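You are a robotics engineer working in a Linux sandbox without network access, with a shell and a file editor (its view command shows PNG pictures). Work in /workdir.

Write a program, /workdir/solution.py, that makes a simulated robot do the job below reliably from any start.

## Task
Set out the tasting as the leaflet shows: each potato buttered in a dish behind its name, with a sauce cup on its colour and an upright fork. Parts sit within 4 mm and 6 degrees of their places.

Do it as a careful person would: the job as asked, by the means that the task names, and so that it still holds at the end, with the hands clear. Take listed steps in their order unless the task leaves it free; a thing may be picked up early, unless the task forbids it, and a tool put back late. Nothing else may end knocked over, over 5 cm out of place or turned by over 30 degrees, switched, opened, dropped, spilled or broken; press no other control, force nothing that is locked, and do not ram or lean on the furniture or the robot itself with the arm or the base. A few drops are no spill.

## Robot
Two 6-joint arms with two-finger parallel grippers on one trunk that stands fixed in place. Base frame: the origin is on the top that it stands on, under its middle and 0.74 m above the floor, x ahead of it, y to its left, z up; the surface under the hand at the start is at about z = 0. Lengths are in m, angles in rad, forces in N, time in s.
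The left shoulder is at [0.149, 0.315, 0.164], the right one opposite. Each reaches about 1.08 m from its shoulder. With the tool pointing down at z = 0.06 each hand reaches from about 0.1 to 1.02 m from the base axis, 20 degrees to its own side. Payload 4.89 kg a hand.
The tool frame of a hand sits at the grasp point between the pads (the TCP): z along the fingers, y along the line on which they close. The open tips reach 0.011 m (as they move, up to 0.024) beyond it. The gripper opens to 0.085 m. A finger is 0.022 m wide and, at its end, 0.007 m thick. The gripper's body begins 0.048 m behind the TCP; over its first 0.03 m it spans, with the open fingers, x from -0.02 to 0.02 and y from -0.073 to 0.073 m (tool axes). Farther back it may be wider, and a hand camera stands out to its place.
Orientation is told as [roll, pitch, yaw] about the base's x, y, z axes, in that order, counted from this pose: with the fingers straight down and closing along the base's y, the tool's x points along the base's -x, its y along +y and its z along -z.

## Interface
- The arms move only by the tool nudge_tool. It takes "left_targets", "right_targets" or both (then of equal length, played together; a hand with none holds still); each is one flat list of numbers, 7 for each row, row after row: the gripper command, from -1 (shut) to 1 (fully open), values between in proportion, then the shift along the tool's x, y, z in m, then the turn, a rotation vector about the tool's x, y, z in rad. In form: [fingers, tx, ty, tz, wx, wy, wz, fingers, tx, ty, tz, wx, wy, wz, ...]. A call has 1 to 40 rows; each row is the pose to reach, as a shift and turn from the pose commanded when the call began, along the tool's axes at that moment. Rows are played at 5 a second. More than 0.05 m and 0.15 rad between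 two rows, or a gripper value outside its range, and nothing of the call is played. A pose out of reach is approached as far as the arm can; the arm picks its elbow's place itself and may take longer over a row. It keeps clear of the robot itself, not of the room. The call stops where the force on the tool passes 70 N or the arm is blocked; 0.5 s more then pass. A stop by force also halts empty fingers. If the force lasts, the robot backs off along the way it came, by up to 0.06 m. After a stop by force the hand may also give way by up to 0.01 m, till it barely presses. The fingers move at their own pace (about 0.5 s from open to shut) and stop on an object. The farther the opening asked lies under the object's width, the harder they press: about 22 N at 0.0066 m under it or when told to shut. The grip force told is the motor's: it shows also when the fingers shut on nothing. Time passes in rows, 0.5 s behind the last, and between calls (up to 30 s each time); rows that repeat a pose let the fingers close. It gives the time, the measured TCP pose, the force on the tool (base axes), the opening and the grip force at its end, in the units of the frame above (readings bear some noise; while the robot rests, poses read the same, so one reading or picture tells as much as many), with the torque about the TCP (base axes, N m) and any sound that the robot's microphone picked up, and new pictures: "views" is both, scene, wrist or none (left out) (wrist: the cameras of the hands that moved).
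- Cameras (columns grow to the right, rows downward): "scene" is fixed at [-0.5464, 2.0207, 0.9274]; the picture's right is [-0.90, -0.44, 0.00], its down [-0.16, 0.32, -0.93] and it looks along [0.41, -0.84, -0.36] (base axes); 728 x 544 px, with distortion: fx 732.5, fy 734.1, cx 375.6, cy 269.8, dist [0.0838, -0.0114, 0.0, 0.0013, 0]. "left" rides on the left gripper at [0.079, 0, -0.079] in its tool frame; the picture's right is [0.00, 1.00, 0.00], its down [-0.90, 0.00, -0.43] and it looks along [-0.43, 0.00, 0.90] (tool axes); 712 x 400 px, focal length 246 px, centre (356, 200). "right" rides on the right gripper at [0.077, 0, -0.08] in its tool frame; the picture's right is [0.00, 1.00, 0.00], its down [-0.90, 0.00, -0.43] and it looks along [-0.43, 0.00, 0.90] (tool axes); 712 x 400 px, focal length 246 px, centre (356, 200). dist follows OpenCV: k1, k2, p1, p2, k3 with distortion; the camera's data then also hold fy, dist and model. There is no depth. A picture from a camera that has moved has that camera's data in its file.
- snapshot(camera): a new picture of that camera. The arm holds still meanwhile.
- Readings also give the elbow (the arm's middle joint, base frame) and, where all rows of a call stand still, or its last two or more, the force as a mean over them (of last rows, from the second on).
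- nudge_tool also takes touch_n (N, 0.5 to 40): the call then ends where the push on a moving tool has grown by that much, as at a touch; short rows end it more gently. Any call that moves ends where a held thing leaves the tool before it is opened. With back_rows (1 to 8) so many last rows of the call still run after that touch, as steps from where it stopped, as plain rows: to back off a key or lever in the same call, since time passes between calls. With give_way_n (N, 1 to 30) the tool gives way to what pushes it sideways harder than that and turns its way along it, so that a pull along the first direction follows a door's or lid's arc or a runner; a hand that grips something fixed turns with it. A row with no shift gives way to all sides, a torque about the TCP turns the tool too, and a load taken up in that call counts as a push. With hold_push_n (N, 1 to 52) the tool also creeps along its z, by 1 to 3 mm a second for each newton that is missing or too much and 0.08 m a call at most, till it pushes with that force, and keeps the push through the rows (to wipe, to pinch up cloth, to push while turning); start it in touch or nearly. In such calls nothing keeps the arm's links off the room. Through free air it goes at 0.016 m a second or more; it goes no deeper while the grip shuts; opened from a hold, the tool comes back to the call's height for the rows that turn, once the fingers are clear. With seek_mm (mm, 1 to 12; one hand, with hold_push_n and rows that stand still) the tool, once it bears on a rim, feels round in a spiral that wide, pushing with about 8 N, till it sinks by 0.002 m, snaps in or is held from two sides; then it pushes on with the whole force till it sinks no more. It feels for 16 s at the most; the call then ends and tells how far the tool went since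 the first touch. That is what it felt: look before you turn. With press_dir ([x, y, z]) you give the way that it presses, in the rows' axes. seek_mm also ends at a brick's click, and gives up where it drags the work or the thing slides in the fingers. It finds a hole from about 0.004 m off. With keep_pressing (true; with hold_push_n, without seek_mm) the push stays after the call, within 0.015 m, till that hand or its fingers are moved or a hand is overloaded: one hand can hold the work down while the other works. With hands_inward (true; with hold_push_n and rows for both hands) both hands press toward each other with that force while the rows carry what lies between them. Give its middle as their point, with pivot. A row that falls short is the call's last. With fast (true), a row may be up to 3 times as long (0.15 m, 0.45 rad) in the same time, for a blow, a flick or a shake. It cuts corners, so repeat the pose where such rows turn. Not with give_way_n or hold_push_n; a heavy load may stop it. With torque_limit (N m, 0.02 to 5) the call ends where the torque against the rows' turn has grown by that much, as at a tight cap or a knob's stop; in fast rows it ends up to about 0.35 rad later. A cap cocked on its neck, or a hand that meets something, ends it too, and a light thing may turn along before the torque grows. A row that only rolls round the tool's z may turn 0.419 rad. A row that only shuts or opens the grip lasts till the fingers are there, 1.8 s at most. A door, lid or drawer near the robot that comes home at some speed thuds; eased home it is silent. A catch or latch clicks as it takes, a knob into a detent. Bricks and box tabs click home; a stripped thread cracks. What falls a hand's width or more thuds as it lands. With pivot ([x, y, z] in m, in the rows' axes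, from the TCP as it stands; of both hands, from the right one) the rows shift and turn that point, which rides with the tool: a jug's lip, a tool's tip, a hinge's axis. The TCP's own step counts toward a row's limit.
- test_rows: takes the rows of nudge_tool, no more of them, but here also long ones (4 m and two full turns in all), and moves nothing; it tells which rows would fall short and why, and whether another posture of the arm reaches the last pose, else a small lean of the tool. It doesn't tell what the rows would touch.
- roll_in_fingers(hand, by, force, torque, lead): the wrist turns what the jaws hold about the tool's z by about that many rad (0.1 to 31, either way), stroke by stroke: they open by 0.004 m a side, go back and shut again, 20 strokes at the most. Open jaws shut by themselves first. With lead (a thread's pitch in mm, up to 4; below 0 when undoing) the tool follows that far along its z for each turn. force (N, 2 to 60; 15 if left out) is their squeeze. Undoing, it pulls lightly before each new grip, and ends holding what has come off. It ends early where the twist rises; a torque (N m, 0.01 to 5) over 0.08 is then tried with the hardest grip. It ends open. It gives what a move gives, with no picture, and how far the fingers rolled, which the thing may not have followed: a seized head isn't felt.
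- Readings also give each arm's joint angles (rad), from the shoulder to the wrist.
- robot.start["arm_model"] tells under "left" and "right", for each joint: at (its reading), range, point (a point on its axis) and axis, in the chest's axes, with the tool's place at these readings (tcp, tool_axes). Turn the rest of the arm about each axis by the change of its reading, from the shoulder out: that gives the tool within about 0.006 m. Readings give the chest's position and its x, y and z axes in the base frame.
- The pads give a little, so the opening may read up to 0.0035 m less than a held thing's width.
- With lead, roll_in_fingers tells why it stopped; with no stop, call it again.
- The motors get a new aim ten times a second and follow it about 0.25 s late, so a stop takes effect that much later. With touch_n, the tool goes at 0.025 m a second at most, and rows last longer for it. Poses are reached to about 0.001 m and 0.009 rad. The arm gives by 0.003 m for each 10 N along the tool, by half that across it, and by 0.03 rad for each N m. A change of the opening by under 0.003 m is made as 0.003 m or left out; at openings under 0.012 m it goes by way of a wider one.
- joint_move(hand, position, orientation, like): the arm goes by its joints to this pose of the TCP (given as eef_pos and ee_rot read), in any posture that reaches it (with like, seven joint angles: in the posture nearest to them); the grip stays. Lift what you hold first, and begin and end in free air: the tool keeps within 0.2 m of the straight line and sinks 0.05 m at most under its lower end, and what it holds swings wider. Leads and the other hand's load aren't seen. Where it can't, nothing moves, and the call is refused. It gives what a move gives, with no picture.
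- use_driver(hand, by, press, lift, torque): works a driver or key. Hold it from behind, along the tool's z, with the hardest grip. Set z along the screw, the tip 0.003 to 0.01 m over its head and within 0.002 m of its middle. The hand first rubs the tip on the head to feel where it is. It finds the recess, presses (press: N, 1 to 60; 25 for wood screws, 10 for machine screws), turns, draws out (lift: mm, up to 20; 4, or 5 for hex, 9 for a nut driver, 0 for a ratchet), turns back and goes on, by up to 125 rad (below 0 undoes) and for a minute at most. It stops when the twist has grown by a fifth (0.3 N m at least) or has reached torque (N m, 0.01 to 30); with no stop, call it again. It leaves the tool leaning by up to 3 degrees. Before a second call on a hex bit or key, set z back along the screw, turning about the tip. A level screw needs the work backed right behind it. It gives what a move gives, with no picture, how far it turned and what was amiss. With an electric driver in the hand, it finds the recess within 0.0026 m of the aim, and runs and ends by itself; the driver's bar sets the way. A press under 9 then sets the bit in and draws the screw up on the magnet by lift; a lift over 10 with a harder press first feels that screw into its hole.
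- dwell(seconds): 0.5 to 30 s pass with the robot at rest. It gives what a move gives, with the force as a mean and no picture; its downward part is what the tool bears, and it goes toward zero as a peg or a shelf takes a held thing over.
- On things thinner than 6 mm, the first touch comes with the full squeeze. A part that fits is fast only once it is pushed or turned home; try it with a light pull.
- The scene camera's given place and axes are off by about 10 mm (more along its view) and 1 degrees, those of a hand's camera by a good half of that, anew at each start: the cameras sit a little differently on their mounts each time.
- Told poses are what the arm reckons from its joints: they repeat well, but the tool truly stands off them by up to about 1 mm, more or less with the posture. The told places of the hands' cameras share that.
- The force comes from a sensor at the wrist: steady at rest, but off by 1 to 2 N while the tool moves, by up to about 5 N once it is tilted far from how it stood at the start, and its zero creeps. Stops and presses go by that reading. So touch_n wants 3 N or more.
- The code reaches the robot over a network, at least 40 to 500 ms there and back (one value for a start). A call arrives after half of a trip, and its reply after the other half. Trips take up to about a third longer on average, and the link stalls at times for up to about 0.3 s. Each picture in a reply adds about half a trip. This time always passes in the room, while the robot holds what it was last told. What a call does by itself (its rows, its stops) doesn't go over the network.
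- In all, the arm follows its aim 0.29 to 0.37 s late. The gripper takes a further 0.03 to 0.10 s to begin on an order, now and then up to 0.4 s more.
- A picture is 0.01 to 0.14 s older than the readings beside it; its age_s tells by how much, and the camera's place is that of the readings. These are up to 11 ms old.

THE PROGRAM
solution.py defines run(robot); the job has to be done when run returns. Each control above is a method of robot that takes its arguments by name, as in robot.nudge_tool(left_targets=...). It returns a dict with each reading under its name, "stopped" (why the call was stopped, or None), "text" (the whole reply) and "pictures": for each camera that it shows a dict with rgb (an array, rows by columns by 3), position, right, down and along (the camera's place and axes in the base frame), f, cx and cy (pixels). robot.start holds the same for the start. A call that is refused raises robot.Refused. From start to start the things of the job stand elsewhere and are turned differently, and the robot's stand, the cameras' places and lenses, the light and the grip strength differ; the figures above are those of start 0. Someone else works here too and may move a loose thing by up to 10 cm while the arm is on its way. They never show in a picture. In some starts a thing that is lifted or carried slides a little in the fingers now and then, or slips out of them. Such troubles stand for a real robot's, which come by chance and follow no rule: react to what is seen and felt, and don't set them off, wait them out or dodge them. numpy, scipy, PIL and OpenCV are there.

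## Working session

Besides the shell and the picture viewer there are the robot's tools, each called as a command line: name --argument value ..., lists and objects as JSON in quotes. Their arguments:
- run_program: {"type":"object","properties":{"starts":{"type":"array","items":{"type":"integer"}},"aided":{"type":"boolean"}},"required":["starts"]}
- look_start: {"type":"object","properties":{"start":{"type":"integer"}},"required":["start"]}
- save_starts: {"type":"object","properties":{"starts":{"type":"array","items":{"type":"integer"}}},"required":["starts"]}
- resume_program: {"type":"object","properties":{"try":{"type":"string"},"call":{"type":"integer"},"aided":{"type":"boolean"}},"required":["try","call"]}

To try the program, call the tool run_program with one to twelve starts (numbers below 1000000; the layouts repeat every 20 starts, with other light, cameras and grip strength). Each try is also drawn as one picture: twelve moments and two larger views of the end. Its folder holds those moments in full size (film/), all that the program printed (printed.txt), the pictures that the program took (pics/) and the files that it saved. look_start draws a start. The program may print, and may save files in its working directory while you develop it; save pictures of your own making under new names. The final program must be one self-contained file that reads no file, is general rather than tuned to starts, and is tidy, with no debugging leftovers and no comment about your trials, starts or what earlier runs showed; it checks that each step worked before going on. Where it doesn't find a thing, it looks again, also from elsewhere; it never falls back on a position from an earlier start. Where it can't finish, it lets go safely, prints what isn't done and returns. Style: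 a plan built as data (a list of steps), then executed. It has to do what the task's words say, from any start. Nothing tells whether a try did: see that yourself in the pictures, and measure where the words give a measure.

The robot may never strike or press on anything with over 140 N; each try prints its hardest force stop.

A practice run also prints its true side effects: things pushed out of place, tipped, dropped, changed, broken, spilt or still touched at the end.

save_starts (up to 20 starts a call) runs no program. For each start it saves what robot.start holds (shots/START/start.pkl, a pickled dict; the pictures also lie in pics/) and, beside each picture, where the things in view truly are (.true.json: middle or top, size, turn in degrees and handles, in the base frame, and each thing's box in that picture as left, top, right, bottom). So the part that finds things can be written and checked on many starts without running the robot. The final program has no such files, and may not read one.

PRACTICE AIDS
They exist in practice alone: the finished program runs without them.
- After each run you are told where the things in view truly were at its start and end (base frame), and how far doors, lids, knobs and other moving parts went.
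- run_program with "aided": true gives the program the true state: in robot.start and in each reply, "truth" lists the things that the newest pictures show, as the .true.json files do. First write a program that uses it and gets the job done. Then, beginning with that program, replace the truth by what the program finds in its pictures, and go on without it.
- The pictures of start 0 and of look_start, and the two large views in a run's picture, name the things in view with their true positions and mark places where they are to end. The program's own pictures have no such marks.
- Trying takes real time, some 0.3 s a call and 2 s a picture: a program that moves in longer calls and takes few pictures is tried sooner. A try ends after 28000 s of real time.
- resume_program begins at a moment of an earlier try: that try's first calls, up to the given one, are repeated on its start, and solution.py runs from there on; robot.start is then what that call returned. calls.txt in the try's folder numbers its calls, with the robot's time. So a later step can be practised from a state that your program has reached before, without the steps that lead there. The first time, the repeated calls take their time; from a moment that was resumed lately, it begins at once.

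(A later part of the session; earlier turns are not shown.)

```bash
cd /workdir && grep -v "^   #" runs/018_start10/out.txt | cut -c1-170 | grep -v "^  view" | head -330
```

```text
== calibrating the right camera
  board [335.   19.1   0. ] yaw -0.2 lean 0.0 [([0.334, 0.018, 0.012], -90.0)]
== surveying the right pan
  cand the russet potato 4.0s 0.92@42,-27 0.71@42,-27 0.35@27,-14 0.35@17,-30
  cand the red potato 0.6s 0.95@30,-25 0.57@30,-25 0.56@30,-26
  cand the gold potato 2.2s 0.96@40,-35 0.49@42,-35 0.42@42,-35 0.41@39,-35 0.39@42,-35 0.38@39,-35
  cand the purple potato 0.6s 0.92@29,-33
  cand the yellow butter cube 2.5s 0.86@30,-42 0.83@36,-42 0.82@36,-42 0.82@41,-43 0.82@25,-41 0.81@25,-41 0.81@36,-42 0.62@24,-41
  cand the brown fork 1.1s 0.78@20,-28 0.78@21,-23 0.77@21,-23 0.75@19,-32 0.75@20,-28 0.70@19,-37 0.51@21,-28 0.51@21,-24 0.49@21,-24
  found the russet potato [ 415.7 -268.4    3.9] yaw -3.6 lean 0.0 | err [0.7 0.6 0.4] 0.4 tilt 0
  found the red potato [ 304.3 -253.3    3.9] yaw -11.5 lean 0.0 | err [0.3 0.7 0.4] -0.5 tilt 0
  found the gold potato [ 404.8 -349.8    3.5] yaw -5.8 lean 0.0 | err [ 0.8  0.2 -0. ] 0.2 tilt 0
  found the purple potato [ 293.  -334.9    3.2] yaw -12.0 lean 0.0 
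  found the yellow butter cube [ 301.8 -417.6    3.7] yaw -11.7 lean 0.0 | err [ 0.8  0.4 -1. ] 0.3 tilt 0
  found the yellow butter cube [ 357.5 -424.9    3.8] yaw -5.6 lean 0.0 | err [ 1.5  0.1 -1. ] 1.4 tilt 0
  found the yellow butter cube [ 412.9 -432.6    3.6] yaw -2.0 lean 0.0 | err [56.9 -7.6 -1.1] 5.0 tilt 0
  found the yellow butter cube [ 246.3 -410.3    3.7] yaw -5.0 lean 0.0 | err [ 1.3 -0.3 -1.1] -0.0 tilt 0
  found the brown fork [ 199.5 -278.     7.6] yaw -8.0 lean 0.0 | err [-0.5  0.   0.1] -0.0 tilt 0
  found the brown fork [ 205.7 -234.3    8. ] yaw -4.8 lean 0.0 | err [-0.3 -0.3  0.5] 3.2 tilt 0
  found the brown fork [ 193.8 -321.8    7.6] yaw -3.1 lean 0.0 | err [-0.2 -0.8  0.1] 4.9 tilt 0
  found the brown fork [ 188.4 -365.3    7.8] yaw -3.8 lean 0.0 | err [ -5.6 -44.3   0.3] 4.2 tilt 0
== calibrating the left camera
  board [334.1  18.2   0. ] yaw -0.6 lean 0.0 [([0.334, 0.018, 0.012], -90.0)]
== surveying the left pan
  cand the white dish 4.0s 0.88@28,42 0.87@28,42 0.86@42,40 0.82@28,42 0.79@27,33 0.74@41,31 0.73@42,40 0.73@28,33 0.68@27,33 0.67@41,31 0.51@27,33 0.47@27,33
  cand the pink sauce cup 0.3s 0.89@39,49 0.39@39,48
  cand the green sauce cup 0.4s 0.87@25,50 0.54@25,50 0.51@24,50 0.44@24,51 0.41@24,51
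  cand the white sauce cup 1.0s 0.79@46,48 0.78@46,48 0.71@25,50 0.66@32,49 0.52@39,49 0.51@39,49 0.47@32,49 0.46@32,49 0.46@24,50 0.45@25,50 0.44@24,50 0.42@32,49 0.42@3
  cand the orange sauce cup 1.1s 0.93@32,49 0.55@32,49 0.54@32,50 0.53@32,49 0.47@32,50
  found the white dish [280.8 416.4   4.1] yaw -9.3 lean 0.0 | err [ 0.8  0.4 -0.7] -0.3 tilt 0
  found the white dish [415.3 402.3   4. ] yaw -4.0 lean 0.0 | err [ 9.3 90.3 -0.8] 3.0 tilt 0
  found the white dish [271.2 327.3   4.2] yaw -4.4 lean 0.0 | err [ 0.2  1.3 -0.6] -0.4 tilt 0
  found the white dish [408.1 311.6   3.7] yaw -4.7 lean 0.0 | err [ 2.1 -0.4 -1.1] 2.3 tilt 0
  found the pink sauce cup [392.4 485.1   4.5] yaw -1.3 lean 0.0 
  found the green sauce cup [249.1 500.3   4.2] yaw 0.2 lean 0.0 | err [0.1 0.3 0.1] 6.2 tilt 0
  found the white sauce cup [464.2 477.1   4.2] yaw -0.7 lean 0.0 | err [0.2 0.1 0.1] 5.3 tilt 0
  found the orange sauce cup [320.7 492.6   4. ] yaw -0.7 lean 0.0 | err [-0.3  0.6 -0.1] 5.3 tilt 0
== setting out the dish at PURPLE
  grasp left cost 0.02 tilt 0.15 side -0 spin 0 w 0.0576 open 0.0736 0.0s
  track the white dish ok [0.94, 0.94] moved [-1.9  1.   0. ]  | err [ 0.3  0.6 -1.1] -0.2 tilt 0
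  track the white dish ok [0.74, 0.74] moved [ 0.5 -0.4  0. ]  | err [ 9.8 90.  -0.8] 3.0 tilt 0
  track the white dish ok [0.76, 0.76] moved [-0.2 -0.2  0. ]  | err [ 0.   0.4 -1.1] 0.4 tilt 0
  hold unmoved 0.68 [0.69, 0.98, 0.82, 0.67] slid [ 0.3 -0.4  0.8] [ 0.  -0.1 -0. ] | err [-0.9 -0.6  0.1] 0.1 tilt 0
  boardfit n 48 0.99 [ 0.1 -0.2]
  track the white dish ok [0.91, 0.91] moved [0.4 0.1 0. ] SEAT 0.4mm 0.1deg | err [-0.8  0.1 -0.8] 0.3 tilt 0
== setting out the dish at GOLD
  grasp left cost 0.02 tilt 0.15 side -0 spin 0 w 0.0576 open 0.0736 0.1s
  track the white dish ok [0.97, 0.97] moved [-0.5 -0.6  0. ]  | err [-0.4  0.7 -0.6] 0.1 tilt 0
  track the white dish ok [0.8, 0.8] moved [-0.5 -0.5  0. ]  | err [ 0.3 -0.1 -0.7] -0.0 tilt 0
  track the white dish ok [0.83, 0.83] moved [0.1 0.  0. ]  | err [-0.3  0.7 -0.6] 0.6 tilt 0
  hold unmoved 0.75 [0.77, 0.96, 0.82, 0.67] slid [0. 0. 0.] [0. 0. 0.] | err [-1.1  0.3  0.7] 1.2 tilt 0
  boardfit n 68 0.98 [-0.3 -0.3]
  track the white dish ok [0.9, 0.9] moved [ 0.3 -0.5  0. ] SEAT 0.6mm 1.2deg | err [ 0.  -0.5 -0.8] 0.2 tilt 0
== setting out the dish at RED
  grasp left cost 0.02 tilt 0.15 side -0 spin 0 w 0.0576 open 0.0736 0.1s
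  track the white dish LOST [0.09, 0.15] moved [0. 0. 0.]  | err [135.8 -14.   -0.8] 5.0 tilt 0
!! setting out the dish at RED: the white dish is not where it was
  track the pink sauce cup ok [0.92, 0.92, 0.92, 0.92] moved [-0.2  0.   0. ]  
  track the white sauce cup ok [0.83, 0.83, 0.83, 0.83] moved [-0.   0.8  0. ]  | err [0.2 0.9 0.1] 5.3 tilt 0
  track the orange sauce cup ok [0.91, 0.91, 0.91, 0.91] moved [-0.1  0.2  0. ]  | err [-0.5  0.8 -0.1] 5.3 tilt 0
  cand the white dish 11.4s 0.86@41,31 0.77@41,30 0.74@41,31 0.68@41,30 0.63@41,30 0.54@40,30 0.52@47,49 0.51@41,30 0.49@41,30 0.48@52,18 0.47@52,17 0.47@41,30 0.46@52,17
  found the white dish [409.3 305.3   3.9] yaw -6.8 lean 0.0 | err [ 129.3 -110.7   -0.9] 2.2 tilt 0
  grasp left cost 0.04 tilt 0.15 side -0 spin 0 w 0.0576 open 0.0736 0.1s
  track the white dish ok [0.95, 0.95] moved [ 0.  -0.5  0. ]  | err [ 129.4 -111.2   -0.9] 2.8 tilt 0
  track the white dish ok [0.83, 0.83] moved [-0.2 -0.1  0. ]  | err [ 129.2 -111.3   -0.9] 3.3 tilt 0
  hold unmoved 0.75 [0.77, 0.96, 0.82, 0.82] slid [0. 0. 0.] [ 0.  0. -0.] | err [-0.4 84.5 24.7] 1.4 tilt 0
  boardfit n 99 0.99 [-0.2 -0.2]
  track the white dish ok [0.93, 0.93] moved [-0.5 -0.7  0. ] SEAT 0.9mm 0.6deg | err [ 0.  83.3 -0.8] 0.8 tilt 0
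== setting out the dish at RUSSET
  grasp left cost 0.05 tilt 0.15 side -0 spin 0 w 0.0576 open 0.0736 0.1s
  track the white dish ok [0.96, 0.96] moved [-0.5  0.7  0. ]  | err [-0.2  0.6 -0.7] 0.1 tilt 0
  track the green sauce cup ok [0.81, 0.59] moved [-0.3 -0.1  0. ]  | err [-0.2  0.2  0.1] 6.2 tilt 0
  track the white dish ok [0.87, 0.87] moved [-0.2 -0.7  0. ]  | err [-0.3 -0.  -0.7] 0.4 tilt 0
  hold unmoved 0.54 [0.59, 0.98, 0.86, 0.76] slid [ 0.4 -0.6  0.7] [-0.   0.2 -0.1] | err [-0.8 -0.   1.3] 0.5 tilt 0
  boardfit n 91 0.99 [-0.5 -0.1]
  track the white dish ok [0.91, 0.91] moved [0.4 0.5 0. ] SEAT 0.6mm 0.5deg | err [-0.2 -0.6 -0.8] -0.1 tilt 0
== setting out the potato at RUSSET
  grasp right cost 0.02 tilt 0.15 side -0 spin 0 w 0.0434 open 0.0594 0.2s
  track the russet potato ok [0.95, 0.95] moved [ 0.2 -0.4  0. ]  | err [0.9 0.2 0.4] 0.0 tilt 0
  track the red potato ok [0.95, 0.96] moved [ 0.4 -0.5  0. ]  | err [0.7 0.2 0.4] 0.2 tilt 0
  track the gold potato ok [0.91, 0.91] moved [-0.1 -0.2  0. ]  | err [ 0.7  0.1 -0. ] 0.2 tilt 0
  track the russet potato ok [0.91, 0.91] moved [-0.2  0.   0. ]  | err [0.7 0.2 0.4] 0.2 tilt 0
  hold unmoved 0.58 [0.58, 0.85, 0.75, 0.73] slid [ 1.8  0.9 -2.1] [ 0.  -4.3  0. ] | err [ 1.5  0.5 -2.4] -0.5 tilt 1
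  boardfit n 107 0.96 [0.5 0.8]
  track the russet potato ok [0.9, 0.9] moved [-1.7  0.4  0. ] SEAT 1.8mm 1.0deg | err [1.7 0.4 0. ] 0.4 tilt 0
== setting out the potato at RED
  grasp right cost 0.06 tilt 0.15 side -0 spin 0 w 0.0434 open 0.0594 0.1s
  track the red potato ok [0.96, 0.96] moved [0.1 0.7 0. ]  | err [0.8 0.9 0.4] 0.2 tilt 0
  track the purple potato ok [0.9, 0.9] moved [0.2 0.7 0. ]  
  track the brown fork ok [0.66, 0.66] moved [1.5 0.7 0. ]  | err [1.  0.7 0.5] 0.6 tilt 0
  track the brown fork ok [0.68, 0.67] moved [1.3 0.  0. ]  | err [ 1.  -0.2  0.5] 0.6 tilt 0
  track the brown fork ok [0.62, 0.6] moved [1.  1.2 0. ]  | err [0.9 0.4 0.5] 0.6 tilt 0
  track the red potato ok [0.87, 0.87] moved [-0.3 -0.2  0. ]  | err [0.5 0.7 0.4] 0.3 tilt 0
  hold unmoved 0.42 [0.44, 0.91, 0.91, 0.71] slid [ 0.9  0.9 -3.4] [-0.  -2.9 -0.2] | err [ 1.4  1.  -2. ] -0.2 tilt 0
  boardfit n 109 0.98 [0.7 1.1]
  track the red potato ok [0.89, 0.89] moved [-1.2 -0.4  0. ] SEAT 1.3mm 0.3deg | err [1.3 0.6 0. ] -0.2 tilt 0
== setting out the potato at GOLD
  grasp right cost 0.03 tilt 0.15 side -0 spin 0 w 0.0434 open 0.0594 0.1s
  track the gold potato ok [0.94, 0.94] moved [-0.2 -0.1  0. ]  | err [ 0.5 -0.  -0. ] 0.0 tilt 0
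  track the purple potato ok [0.9, 0.75] moved [ 0.1 -1.3  0. ]  
  track the yellow butter cube ok [0.78, 0.78] moved [-0.3 -0.2  0. ]  | err [ 0.5  0.3 -1. ] -1.0 tilt 0
  track the yellow butter cube ok [0.82, 0.82] moved [-0.2 -0.5  0. ]  | err [ 1.2 -0.4 -1. ] 0.3 tilt 0
  track the yellow butter cube ok [0.9, 0.9] moved [-0.  -0.3  0. ]  | err [56.8 -7.9 -1.1] 4.7 tilt 0
  track the gold potato ok [0.79, 0.79] moved [-0.4  0.   0. ]  | err [ 0.2  0.  -0. ] 0.4 tilt 0
  hold unmoved 0.53 [0.53, 0.82, 0.68, 0.69] slid [0.5 0.2 1. ] [-0.  -0.4 -0.3] | err [-0.5 -0.3  0.7] 0.9 tilt 0
  boardfit n 108 0.98 [0.9 0.9]
  track the gold potato ok [0.86, 0.86] moved [0.2 0.9 0. ] SEAT 0.9mm 0.1deg | err [0.9 0.9 0. ] 0.5 tilt 0
== setting out the potato at PURPLE
  grasp right cost 0.07 tilt 0.15 side -0 spin 0 w 0.0434 open 0.0594 0.1s
  track the purple potato ok [0.93, 0.92] moved [-1.1  0.9  0. ]  
  track the yellow butter cube ok [0.86, 0.86] moved [-0.1  0.2  0. ]  | err [ 0.4  0.5 -1. ] -0.2 tilt 0
  track the yellow butter cube ok [0.84, 0.84] moved [-0.2  0.2  0. ]  | err [ 1.1 -0.1 -1.1] 0.7 tilt 0
  track the brown fork ok [0.64, 0.64] moved [-0.6 -1.   0. ]  | err [ 0.4 -0.3  0.5] 0.6 tilt 0
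  track the brown fork ok [0.63, 0.68] moved [-1.5 -0.3  0. ]  | err [-0.5 -0.6  0.5] 0.6 tilt 0
  track the brown fork ok [0.7, 0.7] moved [ 0.  -0.8  0. ]  | err [ 0.9 -0.4  0.5] 0.6 tilt 0
  track the brown fork ok [0.63, 0.63] moved [0.4 0.6 0. ]  | err [ -5.2 -43.7   0.5] 0.6 tilt 0
  track the purple potato ok [0.88, 0.88] moved [-0.   0.3  0. ]  
  hold unmoved 0.53 [0.54, 0.77, 0.74, 0.66] slid [ 0.1  0.9 -0.7] [-0.  -0.1 -0.2] 
  boardfit n 102 0.97 [0.5 0.8]
  track the purple potato ok [0.82, 0.82] moved [ 0.4 -0.4  0. ] SEAT 0.6mm 1.1deg 
== setting out the butter cube at RUSSET
  grasp right cost 0.06 tilt 0.15 side -0 spin 0 w 0.0172 open 0.0332 0.1s
  track the yellow butter cube ok [0.88, 0.88] moved [-0.4  0.   0. ]  | err [ 0.   0.5 -1. ] 1.1 tilt 0
  track the yellow butter cube ok [0.89, 0.89] moved [-0.7  0.7  0. ]  | err [ 0.6  0.3 -1. ] 1.4 tilt 0
  track the yellow butter cube ok [0.88, 0.88] moved [-0.3  0.9  0. ]  | err [56.6 -7.  -1.1] 5.3 tilt 0
  track the yellow butter cube ok [0.94, 0.94] moved [-0.6  0.   0. ]  | err [ 0.5 -0.1 -1.1] 0.1 tilt 0
  track the brown fork ok [0.56, 0.5] moved [ 0.  -0.8  0. ]  | err [ -5.1 -44.4   0.5] 0.6 tilt 0
  track the yellow butter cube ok [0.86, 0.86] moved [-0.2  0.1  0. ]  | err [-0.2  0.7 -1. ] 0.5 tilt 0
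  hold unmoved 0.67 [0.75, 0.81, 0.8, 0.56] slid [0. 0. 0.] [0. 0. 0.] | err [ 0.6 -0.3 -0. ] 0.4 tilt 1
  boardfit n 153 0.97 [0.6 0.9]
  track the yellow butter cube ok [0.92, 0.92] moved [0.3 1.2 0. ] SEAT 1.2mm 0.4deg | err [ 1.7  1.1 -0.8] 0.0 tilt 0
== setting out the butter cube at RED
  grasp right cost 0.21 tilt 0.30 side -0 spin 0 w 0.0172 open 0.0332 0.2s
  track the yellow butter cube ok [0.89, 0.89] moved [-0.1  0.3  0. ]  | err [ 0.4  0.3 -1.1] 0.7 tilt 0
  track the yellow butter cube ok [0.87, 0.87] moved [0.8 0.4 0. ]  | err [ 1.3  0.8 -1. ] 3.0 tilt 0
  track the brown fork ok [0.71, 0.71] moved [-1.1  0.7  0. ]  | err [-0.2  0.3  0.5] 0.6 tilt 0
  track the brown fork ok [0.53, 0.53] moved [-0.9 -0.4  0. ]  | err [ -6.  -44.8   0.5] 0.6 tilt 0
  track the yellow butter cube ok [0.85, 0.85] moved [0.2 0.2 0. ]  | err [ 0.6  0.4 -1.1] 1.2 tilt 0
  hold unmoved 0.24 [0.24, 0.78, 0.76, 0.75] slid [-1.   0.  -0.3] [ 0.  -0.7  0. ] | err [ 1.2 -0.1 -0.3] -0.3 tilt 1
  boardfit n 123 0.98 [0.7 1.1]
  track the yellow butter cube ok [0.93, 0.93] moved [0.1 0.7 0. ] SEAT 0.7mm 0.5deg | err [ 0.7  0.7 -0.8] -0.0 tilt 0
== setting out the butter cube at GOLD
  grasp right cost 0.02 tilt 0.15 side -0 spin 0 w 0.0172 open 0.0332 0.1s
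  track the yellow butter cube ok [0.88, 0.89] moved [-0.9 -1.   0. ]  | err [ 0.4 -0.2 -1. ] 1.3 tilt 0
  track the yellow butter cube ok [0.89, 0.89] moved [-0.3 -0.3  0. ]  | err [56.3 -7.4 -1.1] 6.1 tilt 0
  track the yellow butter cube ok [0.87, 0.87] moved [0.2 0.  0. ]  | err [ 0.5 -0.2 -1. ] 0.4 tilt 0
  hold unmoved 0.55 [0.61, 0.72, 0.69, 0.53] slid [-0.  0.  0.] [-0.  0.  0.] | err [ 0.9 -0.1 -0.3] -0.5 tilt 0
  boardfit n 131 0.97 [0.8 1. ]
  track the yellow butter cube ok [0.87, 0.87] moved [-0.   0.4  0. ] SEAT 0.4mm 0.4deg | err [ 0.7  0.4 -0.8] -0.1 tilt 0
== setting out the butter cube at PURPLE
  grasp right cost 0.00 tilt 0.15 side -0 spin 0 w 0.0172 open 0.0332 0.1s
  track the yellow butter cube ok [0.88, 0.88] moved [-0.4 -0.4  0. ]  | err [  53.9 -408.7  -50.1] -1.3 tilt 0
  track the yellow butter cube ok [0.84, 0.84] moved [-0.1 -0.3  0. ]  | err [  53.8 -409.1  -50.1] -2.1 tilt 0
  hold unmoved 0.40 [0.37, 0.83, 0.82, 0.8] slid [-1.   0.   0.3] [-0.  -1.6  0. ] | err [ -2.8 -84.2  25.1] -0.5 tilt 0
  boardfit n 123 0.97 [0.8 0.5]
  track the yellow butter cube ok [0.88, 0.89] moved [1.1 1.5 0. ] SEAT 1.9mm 0.1deg | err [  0.9 -82.5  -0.8] -0.4 tilt 0
== setting out the sauce cup at PURPLE
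  grasp left cost 0.01 tilt 0.15 side -0 spin 0 w 0.0411 open 0.0571 0.2s
  track the pink sauce cup ok [0.85, 0.85] moved [-0.1 -0.1  0. ]  
  track the white sauce cup ok [0.81, 0.81] moved [-0.2 -0.4  0. ]  | err [0.1 0.5 0.1] 5.3 tilt 0
  track the orange sauce cup ok [0.98, 0.98] moved [-0.2 -0.2  0. ]  | err [-0.7  0.6 -0.1] 5.3 tilt 0
  track the pink sauce cup ok [0.75, 0.75] moved [-0.2 -0.3  0. ]  
  hold unmoved 0.56 [0.58, 0.89, 0.82, 0.74] slid [-0.8 -0.6  1.3] [ 0.1 -0.6  0. ] 
  boardfit n 37 0.98 [ 0.3 -0.3]
  track the pink sauce cup ok [0.66, 0.66] moved [0.  0.6 0. ] SEAT 0.6mm 0.0deg 
== setting out the sauce cup at GOLD
  grasp left cost 0.15 tilt 0.30 side -0 spin 0 w 0.0411 open 0.0571 0.2s
  track the green sauce cup ok [0.9, 0.9] moved [-0.  -0.6  0. ]  | err [-0.3 -0.4  0.1] 6.2 tilt 0
  track the orange sauce cup ok [0.89, 0.89] moved [ 0.1 -0.7  0. ]  | err [-0.6 -0.1 -0.1] 5.3 tilt 0
  track the green sauce cup ok [0.84, 0.84] moved [-0.5 -0.   0. ]  | err [-0.8 -0.4  0.1] 6.2 tilt 0
  hold unmoved 0.68 [0.69, 0.9, 0.8, 0.8] slid [-0.3 -0.6  1. ] [-0.  -0.3  0. ] | err [-0.8 -0.7  0.9] 6.7 tilt 0
  boardfit n 38 0.99 [-0.1 -0.5]
  track the green sauce cup ok [0.79, 0.79] moved [1.2 0.3 0. ] SEAT 1.2mm 0.0deg | err [ 0.9 -0.8 -0.1] 7.4 tilt 0
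== setting out the sauce cup at RED
  grasp left cost 0.00 tilt 0.15 side -0 spin 0 w 0.0411 open 0.0571 0.2s
  track the white sauce cup ok [0.79, 0.79] moved [-0.2  0.   0. ]  | err [-0.2  0.6  0.1] 5.3 tilt 0
  track the white sauce cup ok [0.65, 0.65] moved [-0.5 -0.3  0. ]  | err [-0.7  0.3  0.1] 5.3 tilt 0
  hold unmoved 0.61 [0.65, 0.89, 0.77, 0.7] slid [-0.2 -0.4  1.7] [ 0. -1.  0.] | err [-0.6 -0.5  0.9] 6.4 tilt 0
  boardfit n 27 0.98 [-0.1  0.1]
  track the white sauce cup ok [0.73, 0.72] moved [1.  0.2 0. ] SEAT 1.0mm 0.0deg | err [ 0.6  0.1 -0.1] 6.4 tilt 0
== setting out the sauce cup at RUSSET
  grasp left cost 0.00 tilt 0.15 side -0 spin 0 w 0.0411 open 0.0571 0.2s
  track the orange sauce cup ok [0.89, 0.89] moved [0.1 0.4 0. ]  | err [-0.5  0.4 -0.1] 5.3 tilt 0
  track the orange sauce cup ok [0.75, 0.75] moved [-0.4 -0.3  0. ]  | err [-0.9  0.1 -0.1] 5.3 tilt 0
  hold unmoved 0.68 [0.7, 0.86, 0.79, 0.66] slid [ 0.  0. -0.] [-0.  0.  0.] | err [-0.2 -0.4 -0.2] 5.6 tilt 1
  boardfit n 10 0.00 [-0.2 -0.6]
  track the orange sauce cup ok [0.73, 0.73] moved [0.9 0.6 0. ] SEAT 1.1mm 0.0deg | err [ 0.3  0.4 -0.1] 5.4 tilt 0
== setting out the fork at PURPLE
  grasp right cost 0.04 tilt 0.75 side 90 spin 0 w 0.0120 open 0.0280 0.2s
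  track the brown fork ok [0.65, 0.62] moved [1.2 1.4 0. ]  | err [0.7 0.9 0.5] 0.6 tilt 0
  track the brown fork ok [0.72, 0.72] moved [0.5 2.1 0. ]  | err [0.9 1.7 0.5] 0.6 tilt 0
  track the brown fork ok [0.72, 0.72] moved [1.  0.3 0. ]  | err [0.8 0.6 0.5] 0.6 tilt 0
  track the brown fork ok [0.61, 0.61] moved [-0.4 -0.4  0. ]  | err [0.3 0.5 0.5] 0.6 tilt 0
  hold unmoved 0.29 [0.3, 0.48, 0.46, 0.49] slid [0. 0. 0.] [-0.  0.  0.] | err [1.1 0.1 0.9] 0.3 tilt 1
  boardfit n 0 0.00 [0. 0.]
  track the brown fork ok [0.41, 0.41] moved [0.4 1.2 0. ] SEAT 1.3mm 0.0deg | err [1.3 0.5 0.5] 0.4 tilt 0
== setting out the fork at GOLD
  grasp right cost 0.04 tilt 0.75 side 90 spin 0 w 0.0120 open 0.0280 0.1s
  track the brown fork ok [0.58, 0.58] moved [-0.7 -0.8  0. ]  | err [0.2 0.9 0.5] 0.6 tilt 0
  track the brown fork ok [0.67, 0.67] moved [-0.3  0.5  0. ]  | err [0.5 1.1 0.5] 0.6 tilt 0
  track the brown fork ok [0.82, 0.82] moved [0.6 1.  0. ]  | err [ -5.4 -43.8   0.5] 0.6 tilt 0
  track the brown fork ok [0.58, 0.58] moved [-0.  -0.3  0. ]  | err [0.2 0.6 0.5] 0.6 tilt 0
  hold unmoved 0.25 [0.25, 0.41, 0.4, 0.34] slid [0. 0. 0.] [0. 0. 0.] | err [ 1.3 -0.6  0.2] 0.5 tilt 1
  boardfit n 0 0.00 [0. 0.]
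  track the brown fork ok [0.53, 0.52] moved [1.1 1.3 0. ] SEAT 1.7mm 0.0deg | err [1.8 0.5 0.5] 0.4 tilt 0
== setting out the fork at RED
  grasp right cost 0.04 tilt 0.75 side 90 spin 0 w 0.0120 open 0.0280 0.1s
  track the brown fork ok [0.66, 0.66] moved [-0.4 -0.9  0. ]  | err [0.2 0.2 0.5] 0.6 tilt 0
  track the brown fork ok [0.6, 0.61] moved [-0.2  0.9  0. ]  | err [ -5.6 -42.9   0.5] 0.6 tilt 0
  track the brown fork ok [0.58, 0.58] moved [ 0.1 -0.2  0. ]  | err [0.2 0.  0.5] 0.6 tilt 0
  hold unmoved 0.32 [0.34, 0.44, 0.4, 0.42] slid [0. 0. 0.] [-0. -0. -0.] | err [ 0.6 -0.5  0.4] 0.3 tilt 1
  boardfit n 0 0.00 [0. 0.]
  track the brown fork ok [0.57, 0.4] moved [0.1 0.4 0. ] SEAT 0.4mm 0.0deg | err [ 0.6 -0.4  0.5] 0.4 tilt 0
== setting out the fork at RUSSET
  grasp right cost 0.04 tilt 0.75 side 90 spin 0 w 0.0120 open 0.0280 0.2s
  track the brown fork ok [0.68, 0.68] moved [-0.2 -0.2  0. ]  | err [-240.8 -256.     0.5] -6.4 tilt 0
  track the brown fork ok [0.62, 0.62] moved [ 0.3 -0.4  0. ]  | err [-240.5 -256.4    0.5] -6.4 tilt 0
  hold unmoved 0.36 [0.37, 0.48, 0.42, 0.38] slid [-0.  0.  0.] [-0.  0. -0.] | err [ 1.8 83.4 25.8] 0.5 tilt 0
  boardfit n 0 0.00 [0. 0.]
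  track the brown fork ok [0.61, 0.61] moved [0.1 0.7 0. ] SEAT 0.7mm 0.0deg | err [ 1.5 83.9  0.5] 0.4 tilt 0
== checking the board
  track the white dish ok [0.79, 0.78, 0.79, 0.79] moved [1.  0.8 0. ] SEAT 0.5mm 1.2deg | err [ 1.  84.1 -0.8] 0.3 tilt 0
  track the white dish ok [0.81, 0.8, 0.81, 0.81] moved [1.5 1.1 0. ] SEAT 1.9mm 2.1deg | err [ 1.5  0.6 -0.8] -0.7 tilt 0
  track the white dish ok [0.77, 0.86, 0.81, 0.87] moved [2.6 2.2 0. ] SEAT 3.7mm 0.9deg | err [ 1.8  2.3 -0.8] -0.5 tilt 0
  track the russet potato ok [0.8, 0.8, 0.64, 0.8] moved [-0.4  0.1  0. ] SEAT 2.2mm 0.8deg | err [1.3 0.5 0. ] 0.2 tilt 0
  track the red potato ok [0.94, 0.55, 0.94, 0.94] moved [-0.2  0.   0. ] SEAT 1.5mm 0.2deg | err [1.1 0.6 0. ] -0.4 tilt 0
  track the gold potato ok [0.91, 0.91, 0.91, 0.91] moved [0.5 0.1 0. ] SEAT 1.2mm 0.9deg | err [1.4 1.  0. ] -0.5 tilt 0
  track the purple potato ok [0.91, 0.91, 0.91, 0.91] moved [1.5 0.9 0. ] SEAT 2.0mm 0.7deg 
  track the yellow butter cube ok [0.78, 0.78, 0.78, 0.78] moved [-0.8  0.2  0. ] SEAT 1.4mm 0.6deg | err [ 0.9  1.3 -0.8] 1.0 tilt 0
  track the yellow butter cube ok [0.76, 0.76, 0.76, 0.76] moved [0.4 0.6 0. ] SEAT 1.0mm 0.3deg | err [ 1.1  1.  -0.8] -0.3 tilt 0
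  track the yellow butter cube ok [0.79, 0.79, 0.79, 0.79] moved [ 0.8 -0.3  0. ] SEAT 2.2mm 0.3deg | err [  1.7 -82.8  -0.8] -0.3 tilt 0
  track the yellow butter cube ok [0.76, 0.76, 0.76, 0.76] moved [-0.2  0.1  0. ] SEAT 0.9mm 0.2deg | err [ 0.5  0.9 -0.8] -0.4 tilt 0
  track the pink sauce cup ok [0.74, 0.74, 0.74, 0.74] moved [2.6 0.8 0. ] SEAT 3.0mm 0.0deg 
  track the green sauce cup ok [0.8, 0.8, 0.81, 0.81] moved [1.  0.6 0. ] SEAT 2.4mm 0.0deg | err [ 1.9 -0.2 -0.1] 7.4 tilt 0
  track the white sauce cup ok [0.79, 0.79, 0.79, 0.79] moved [0.6 0.6 0. ] SEAT 1.8mm 0.0deg | err [ 1.1  0.7 -0.1] 6.4 tilt 0
  track the orange sauce cup ok [0.75, 0.75, 0.75, 0.75] moved [-0.1  0.8  0. ] SEAT 1.7mm 0.0deg | err [ 0.2  1.3 -0.1] 5.4 tilt 0
  track the brown fork ok [0.62, 0.62, 0.62, 0.14] moved [0.1 0.9 0. ] SEAT 2.4mm 0.0deg | err [1.8 1.4 0.5] 0.4 tilt 0
  track the brown fork ok [0.61, 0.61, 0.61, 0.61] moved [1.1 0.5 0. ] SEAT 2.3mm 0.0deg | err [2.3 1.  0.5] 0.4 tilt 0
  track the brown fork ok [0.54, 0.11, 0.54, 0.54] moved [0.2 1.  0. ] SEAT 1.4mm 0.0deg | err [0.8 0.6 0.5] 0.4 tilt 0
  track the brown fork ok [0.65, 0.65, 0.55, 0.65] moved [0.1 0.9 0. ] SEAT 1.6mm 0.0deg | err [ 1.5 84.8  0.5] 0.4 tilt 0
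  track the white dish ok [0.81, 0.81, 0.81, 0.81] moved [ 0.2 -0.5  0. ] SEAT 0.7mm 0.8deg | err [ 1.2 83.6 -0.8] 0.6 tilt 0
  track the white dish ok [0.84, 0.83, 0.83, 0.81] moved [-0.   0.2  0. ] SEAT 2.0mm 0.3deg | err [ 1.5  0.8 -0.8] 1.1 tilt 0
  track the russet potato ok [0.85, 0.66, 0.58, 0.85] moved [-0.2 -0.5  0. ] SEAT 2.3mm 0.1deg | err [ 1.1 -0.   0. ] -0.4 tilt 0
  track the red potato ok [0.96, 0.64, 0.96, 0.96] moved [ 0.  -0.5  0. ] SEAT 1.7mm 0.3deg | err [1.1 0.1 0. ] -0.3 tilt 0
  track the gold potato ok [0.92, 0.92, 0.92, 0.92] moved [-0.1 -0.6  0. ] SEAT 0.8mm 0.9deg | err [1.3 0.4 0. ] -0.5 tilt 0
  track the purple potato ok [0.88, 0.88, 0.88, 0.88] moved [-0.1 -0.6  0. ] SEAT 1.7mm 0.8deg 
  track the yellow butter cube ok [0.78, 0.78, 0.78, 0.78] moved [-0.  -0.6  0. ] SEAT 0.8mm 1.2deg | err [ 0.9  0.7 -0.8] 1.6 tilt 0
  track the yellow butter cube ok [0.72, 0.72, 0.71, 0.72] moved [ 0.2 -0.5  0. ] SEAT 0.8mm 0.9deg | err [ 1.2  0.5 -0.8] 0.3 tilt 0
  track the yellow butter cube ok [0.88, 0.88, 0.88, 0.88] moved [-0.2 -0.4  0. ] SEAT 1.8mm 0.7deg | err [  1.5 -83.2  -0.8] -1.3 tilt 0
  track the yellow butter cube ok [0.76, 0.77, 0.77, 0.76] moved [ 0.1 -0.5  0. ] SEAT 0.4mm 0.8deg | err [ 0.6  0.4 -0.8] 0.2 tilt 0
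  track the brown fork ok [0.61, 0.61, 0.61, 0.61] moved [-0.3 -0.5  0. ] SEAT 1.8mm 0.0deg | err [1.6 0.9 0.5] 0.4 tilt 0
  track the brown fork ok [0.59, 0.59, 0.59, 0.59] moved [ 0.3 -0.8  0. ] SEAT 2.1mm 0.0deg | err [2.7 0.2 0.5] 0.4 tilt 0
  track the brown fork ok [0.62, 0.62, 0.62, 0.62] moved [-0.1 -0.   0. ] SEAT 1.4mm 0.0deg | err [0.7 0.6 0.5] 0.4 tilt 0
  track the brown fork ok [0.71, 0.71, 0.71, 0.71] moved [-0.1 -0.3  0. ] SEAT 1.3mm 0.0deg | err [ 1.5 84.5  0.5] 0.4 tilt 0
== putting right the dish at PURPLE
  grasp right cost 0.01 tilt 0.15 side -0 spin 0 w 0.0576 open 0.0736 0.1s
  track the white dish ok [0.86, 0.86] moved [-1.7 -0.8  0. ] SEAT 2.0mm 1.3deg | err [ 0.1  1.5 -0.8] 1.7 tilt 0
  track the white dish ok [0.91, 0.77] moved [-0.3 -0.3  0. ] SEAT 1.6mm 1.6deg | err [-0.2  1.3 -0.8] 2.1 tilt 0
  hold unmoved 0.55 [0.55, 0.82, 0.82, 0.7] slid [ 0.6  0.7 -1.2] [-0.1 -3.  -0.4] | err [ 1.3  0.5 -1.2] 1.0 tilt 1
  boardfit n 0 0.00 [0. 0.]
  track the white dish ok [0.83, 0.84] moved [-0.8 -0.3  0. ] SEAT 0.8mm 2.2deg | err [ 0.  -0.3 -0.8] -1.8 tilt 0
== putting right the dish at GOLD
== putting right the dish at RED
== putting right the dish at RUSSET
== putting right the potato at RUSSET
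== putting right the potato at RED
== putting right the potato at GOLD
== putting right the potato at PURPLE
== putting right the butter cube at RUSSET
== putting right the butter cube at RED
== putting right the butter cube at GOLD
== putting right the butter cube at PURPLE
== putting right the sauce cup at PURPLE
== putting right the sauce cup at GOLD
== putting right the sauce cup at RED
== putting right the sauce cup at RUSSET
== putting right the fork at PURPLE
== putting right the fork at GOLD
== putting right the fork at RED
== putting right the fork at RUSSET
== clearing the hands
!! The tasting is set out.
FINAL d0:0.6/0.5 d1:0.7/0.8 d2:2.0/0.3 d3:0.8/2.2 p0:2.3/0.1 p1:1.7/0.3 p2:0.8/0.9 p3:0.0/0.0 b0:0.8/1.2 b2:0.8/0.9 b3:0.0/0.0 b1:0.4/0.8 s3:3.0/0.0 s2:2.4/0.0 s1:1.8/0.0
```

```bash
cd /workdir && awk '/== setting out the fork at PURPLE/,/== checking/' runs/018_start7/out.txt | cut -c1-200; grep "found the brown" runs/018_start7/out.txt
```

```text
== setting out the fork at PURPLE
   #304 t582.5 l n21 [359.4 681.1 279.3] [-0.003, 0.0, 0.004] ask 85.0 op 85.2/0.0 F[0.8, -0.5, 0.6] 
  grasp right cost 0.02 tilt 0.75 side 90 spin 0 w 0.0120 open 0.0280 0.2s
   #306 t587.8 r n20 [ 194.6 -231.2  146.5] [-0.002, 0.748, 1.637] ask 28.0 op 28.1/0.1 F[-0.8, -0.9, -0.2] 
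  view 85
  track the brown fork ok [0.47, 0.49] moved [0.3 1.4 0. ]  | err [-0.7  0.3  0.5] -0.2 tilt 0
  track the brown fork ok [0.65, 0.64] moved [0.  0.4 0. ]  | err [-0.8 -0.2  0.5] -0.2 tilt 0
  track the brown fork ok [0.57, 0.57] moved [-0.3  1.9  0. ]  | err [-0.7  1.1  0.5] -0.2 tilt 0
   #308 t594.9 r n30 [ 195.  -230.    57.1] [0.0, 0.75, 1.639] ask 28.0 op 28.1/0.1 F[-1.1, -1.1, -1.1] 
  view 86
  track the brown fork ok [0.44, 0.44] moved [0.5 0.  0. ]  | err [-0.2  0.3  0.5] -0.2 tilt 0
   #310 t596.3 r n2 [ 194.5 -229.    56.1] [0.0, 0.75, 1.639] ask 28.0 op 28.1/0.1 F[-0.9, -1.5, 0.1] 
   #311 t597.4 r n1 [ 194.5 -229.1   56. ] [0.0, 0.75, 1.639] ask 15.0 op 14.8/0.1 F[-0.7, -1.3, -0.4] 
   #312 t598.8 r n1 [ 194.5 -229.1   56. ] [0.0, 0.75, 1.639] ask 6.0 op 12.1/17.8 F[-0.4, -1.3, 0.1] 
   #313 t604.1 r n22 [422.6 -97.8  82.3] [0.003, 0.753, 1.558] ask 6.0 op 12.1/18.1 F[-0.1, -1.7, -0.8] 
  view 87
  hold unmoved 0.18 [0.18, 0.0, 0.41, 0.43] slid [0. 0. 0.] [-0.  0. -0.] | err [0.5 0.3 0.3] -3.9 tilt 1
  boardfit n 0 0.00 [0. 0.]
   #315 t605.6 r n3 [422.3 -96.2  80.5] [0.003, 0.753, 1.558] ask 6.0 op 12.1/18.6 F[-0.9, -1.1, -0.7] 
   #316 t611.3 r n25 [421.2 -96.6  57.3] [-0.007, 0.749, 1.552] ask 6.0 op 12.1/17.7 F[-1.1, -1.2, -1.1] 
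   #317 t612.4 r n1 [421.3 -96.6  57.2] [-0.007, 0.749, 1.552] ask 18.0 op 18.0/0.1 F[-1.2, -1.4, -1.0] 
   #318 t614.5 r n7 [421.9 -96.7 146.9] [-0.007, 0.749, 1.552] ask 18.0 op 18.0/0.0 F[-1.4, -1.8, -1.1] 
  view 88
  track the brown fork ok [0.5, 0.5] moved [-0.7 -0.6  0. ] SEAT 0.9mm 0.0deg | err [-0.2  0.   0.5] -4.8 tilt 0
== setting out the fork at GOLD
  grasp right cost 0.02 tilt 0.75 side 90 spin 0 w 0.0120 open 0.0280 0.1s
   #321 t618.2 r n11 [ 196.8 -272.5  146.5] [0.006, 0.745, 1.635] ask 28.0 op 28.1/0.0 F[-1.0, -1.2, -1.2] 
  view 89
  track the brown fork ok [0.56, 0.56] moved [-0.4 -1.   0. ]  | err [-1.   0.   0.5] -0.2 tilt 0
  track the brown fork ok [0.77, 0.77] moved [-0.4  0.8  0. ]  | err [  2.1 -44.1   0.5] -0.2 tilt 0
  track the brown fork ok [0.58, 0.58] moved [-0.2  1.1  0. ]  | err [-1.   1.   0.5] -0.2 tilt 0
   #323 t625.2 r n30 [ 198.  -274.7   56.9] [-0.004, 0.752, 1.637] ask 28.0 op 28.1/0.1 F[-1.3, -0.9, -0.3] 
  view 90
  track the brown fork ok [0.43, 0.43] moved [0.8 0.6 0. ]  | err [-0.3  0.6  0.5] -0.2 tilt 0
   #325 t626.6 r n2 [ 197.5 -273.8   56.3] [-0.004, 0.752, 1.637] ask 28.0 op 28.1/0.0 F[-1.1, -1.2, -0.9] 
   #326 t627.7 r n1 [ 197.5 -272.8   55.9] [-0.004, 0.752, 1.637] ask 15.0 op 14.8/0.1 F[-1.3, -1.3, -0.4] 
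   #327 t628.8 r n1 [ 197.6 -272.8   55.8] [-0.004, 0.752, 1.637] ask 6.0 op 12.1/17.7 F[-1.3, -1.5, -0.4] 
   #328 t635.1 r n27 [423.2 -13.   82.3] [0.003, 0.747, 1.56] ask 6.0 op 12.1/18.9 F[-0.5, -1.7, -0.5] 
  view 91
  hold unmoved 0.17 [0.17, 0.26, 0.31, 0.23] slid [-0.  0.  0.] [-0.  0.  0.] | err [1.1 1.1 0.3] -3.7 tilt 0
  boardfit n 0 0.00 [0. 0.]
   #330 t636.6 r n3 [423.1 -12.2  81.2] [0.003, 0.747, 1.56] ask 6.0 op 12.1/18.4 F[0.1, -1.4, -0.5] 
   #331 t642.5 r n26 [423.1 -12.2  57. ] [-0.002, 0.75, 1.55] ask 6.0 op 12.1/18.0 F[-1.3, 1.6, 0.4] 
   #332 t643.6 r n1 [422.9 -12.5  56.9] [-0.002, 0.75, 1.548] ask 18.0 op 18.0/0.1 F[-0.3, -1.2, 0.0] 
   #333 t645.7 r n7 [422.7 -12.9 147.3] [-0.002, 0.75, 1.548] ask 18.0 op 18.0/0.1 F[-0.9, -1.6, -0.6] 
  view 92
  track the brown fork ok [0.56, 0.47] moved [-0.4 -0.4  0. ] SEAT 0.5mm 0.0deg | err [0.3 0.2 0.5] -3.8 tilt 0
== setting out the fork at RED
  grasp right cost 0.02 tilt 0.75 side 90 spin 0 w 0.0120 open 0.0280 0.1s
   #336 t649.8 r n13 [ 201.7 -317.3  147.2] [0.0, 0.752, 1.639] ask 28.0 op 28.1/0.1 F[-0.9, -1.1, -1.0] 
  view 93
  track the brown fork ok [0.45, 0.46] moved [ 0.7 -0.3  0. ]  | err [0.7 0.7 0.5] -0.2 tilt 0
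  track the brown fork ok [0.58, 0.58] moved [-0.2  1.3  0. ]  | err [  2.9 -42.8   0.5] -0.2 tilt 0
   #338 t656.9 r n30 [ 200.8 -317.6   56.6] [0.002, 0.752, 1.639] ask 28.0 op 28.1/0.1 F[-0.9, -1.5, -0.7] 
  view 94
  track the brown fork ok [0.45, 0.45] moved [-0.2 -0.5  0. ]  | err [0.5 0.2 0.5] -0.2 tilt 0
   #340 t658.3 r n2 [ 200.8 -317.6   56.7] [0.002, 0.752, 1.639] ask 28.0 op 28.1/0.1 F[-0.6, -1.4, -0.8] 
   #341 t659.4 r n1 [ 200.8 -317.6   56.6] [0.002, 0.752, 1.639] ask 15.0 op 14.8/0.0 F[-0.4, -1.2, -0.8] 
   #342 t660.5 r n1 [ 200.8 -317.6   56.6] [0.002, 0.752, 1.639] ask 6.0 op 12.1/17.5 F[-0.9, -1.3, -0.3] 
   #343 t667.6 r n31 [423.4  71.3  83.5] [0.0, 0.747, 1.557] ask 6.0 op 12.1/17.5 F[-0.9, -0.9, -0.8] 
  view 95
  hold unmoved 0.16 [0.16, 0.0, 0.22, 0.22] slid [0. 0. 0.] [-0. -0. -0.] | err [0.3 0.4 0.5] 0.2 tilt 0
  boardfit n 0 0.00 [0. 0.]
   #345 t669.0 r n3 [424.3  71.7  81.5] [0.0, 0.747, 1.557] ask 6.0 op 12.1/18.1 F[-0.7, -1.2, -0.5] 
   #346 t675.0 r n26 [423.6  71.6  57. ] [-0.002, 0.755, 1.555] ask 6.0 op 12.1/17.6 F[-0.7, -1.5, 0.6] 
   #347 t676.1 r n1 [423.6  71.6  57. ] [-0.002, 0.755, 1.555] ask 18.0 op 17.7/0.0 F[-0.5, -1.3, -0.7] 
   #348 t678.2 r n7 [423.6  71.6 146.6] [-0.002, 0.755, 1.555] ask 18.0 op 17.7/0.1 F[-1.5, -0.5, -1.8] 
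  view 96
  track the brown fork ok [0.58, 0.58] moved [-1.  -0.3  0. ] SEAT 1.0mm 0.0deg | err [-0.1  0.3  0.5] 0.2 tilt 0
== setting out the fork at RUSSET
  grasp right cost 0.02 tilt 0.75 side 90 spin 0 w 0.0120 open 0.0280 0.2s
   #351 t683.1 r n16 [ 204. -362.  146.] [0.005, 0.749, 1.642] ask 28.0 op 27.5/0.1 F[-1.4, -0.9, -1.3] 
  view 97
  track the brown fork ok [0.52, 0.52] moved [ 0.  -1.1  0. ]  | err [-217.1 -264.9    0.5] -0.2 tilt 0
   #353 t689.9 r n29 [ 204.1 -361.2   56.6] [-0.005, 0.749, 1.636] ask 28.0 op 27.5/0.1 F[-0.9, -1.2, -0.7] 
  view 98
  track the brown fork ok [0.45, 0.45] moved [0.8 0.7 0. ]  | err [-216.3 -264.2    0.5] -0.2 tilt 0
   #355 t691.4 r n2 [ 204.1 -361.3   56.6] [-0.005, 0.749, 1.636] ask 28.0 op 27.5/0.1 F[-0.9, -1.2, -0.9] 
   #356 t692.5 r n1 [ 204.3 -361.5   55.9] [-0.005, 0.749, 1.636] ask 15.0 op 14.8/0.1 F[-1.0, -1.4, -0.6] 
   #357 t693.6 r n1 [ 204.2 -361.4   56.6] [0.007, 0.751, 1.642] ask 6.0 op 12.1/17.5 F[-1.1, -0.7, -0.9] 
   #358 t701.7 r n36 [424.4 154.8  83.8] [-0.008, 0.747, 1.55] ask 6.0 op 12.1/17.7 F[-0.9, -0.6, -0.7] 
  view 99
  hold unmoved 0.24 [0.25, 0.45, 0.44, 0.39] slid [0. 0. 0.] [ 0. -0. -0.] | err [ 1.3 83.9 27.8] 0.1 tilt 0
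  boardfit n 0 0.00 [0. 0.]
   #360 t703.2 r n3 [425.7 155.9  80.6] [0.004, 0.75, 1.557] ask 6.0 op 12.1/17.6 F[-1.4, -0.5, -0.3] 
   #361 t709.0 r n25 [425.3 155.9  57.3] [0.004, 0.75, 1.557] ask 6.0 op 12.1/18.1 F[-1.4, -1.3, -1.1] 
   #362 t710.7 r n1 [425.3 155.9  57.3] [0.004, 0.75, 1.557] ask 18.0 op 17.7/0.1 F[-1.3, -1.2, -0.6] 
   #363 t712.8 r n7 [424.3 155.8 147.2] [0.004, 0.75, 1.557] ask 18.0 op 17.7/0.0 F[-1.6, -1.1, -1.2] 
  view 100
  track the brown fork ok [0.48, 0.47] moved [-0.8  0.3  0. ] SEAT 0.8mm 0.0deg | err [ 1.3 84.9  0.5] 0.2 tilt 0
== checking the board
  found the brown fork [ 204.3 -370.2    7.9] yaw 0.2 lean 0.0 | err [  2.3 -44.2   0.4] -3.8 tilt 0
  found the brown fork [ 201.3 -326.4    7.9] yaw 2.8 lean 0.0 | err [-0.7 -0.4  0.4] -1.2 tilt 0
  found the brown fork [ 195.5 -238.7    8.2] yaw 1.3 lean 0.0 | err [-0.5 -0.7  0.7] -2.7 tilt 0
  found the brown fork [ 198.3 -282.5    7.9] yaw 1.4 lean 0.0 | err [-0.7 -0.5  0.4] -2.6 tilt 0
```

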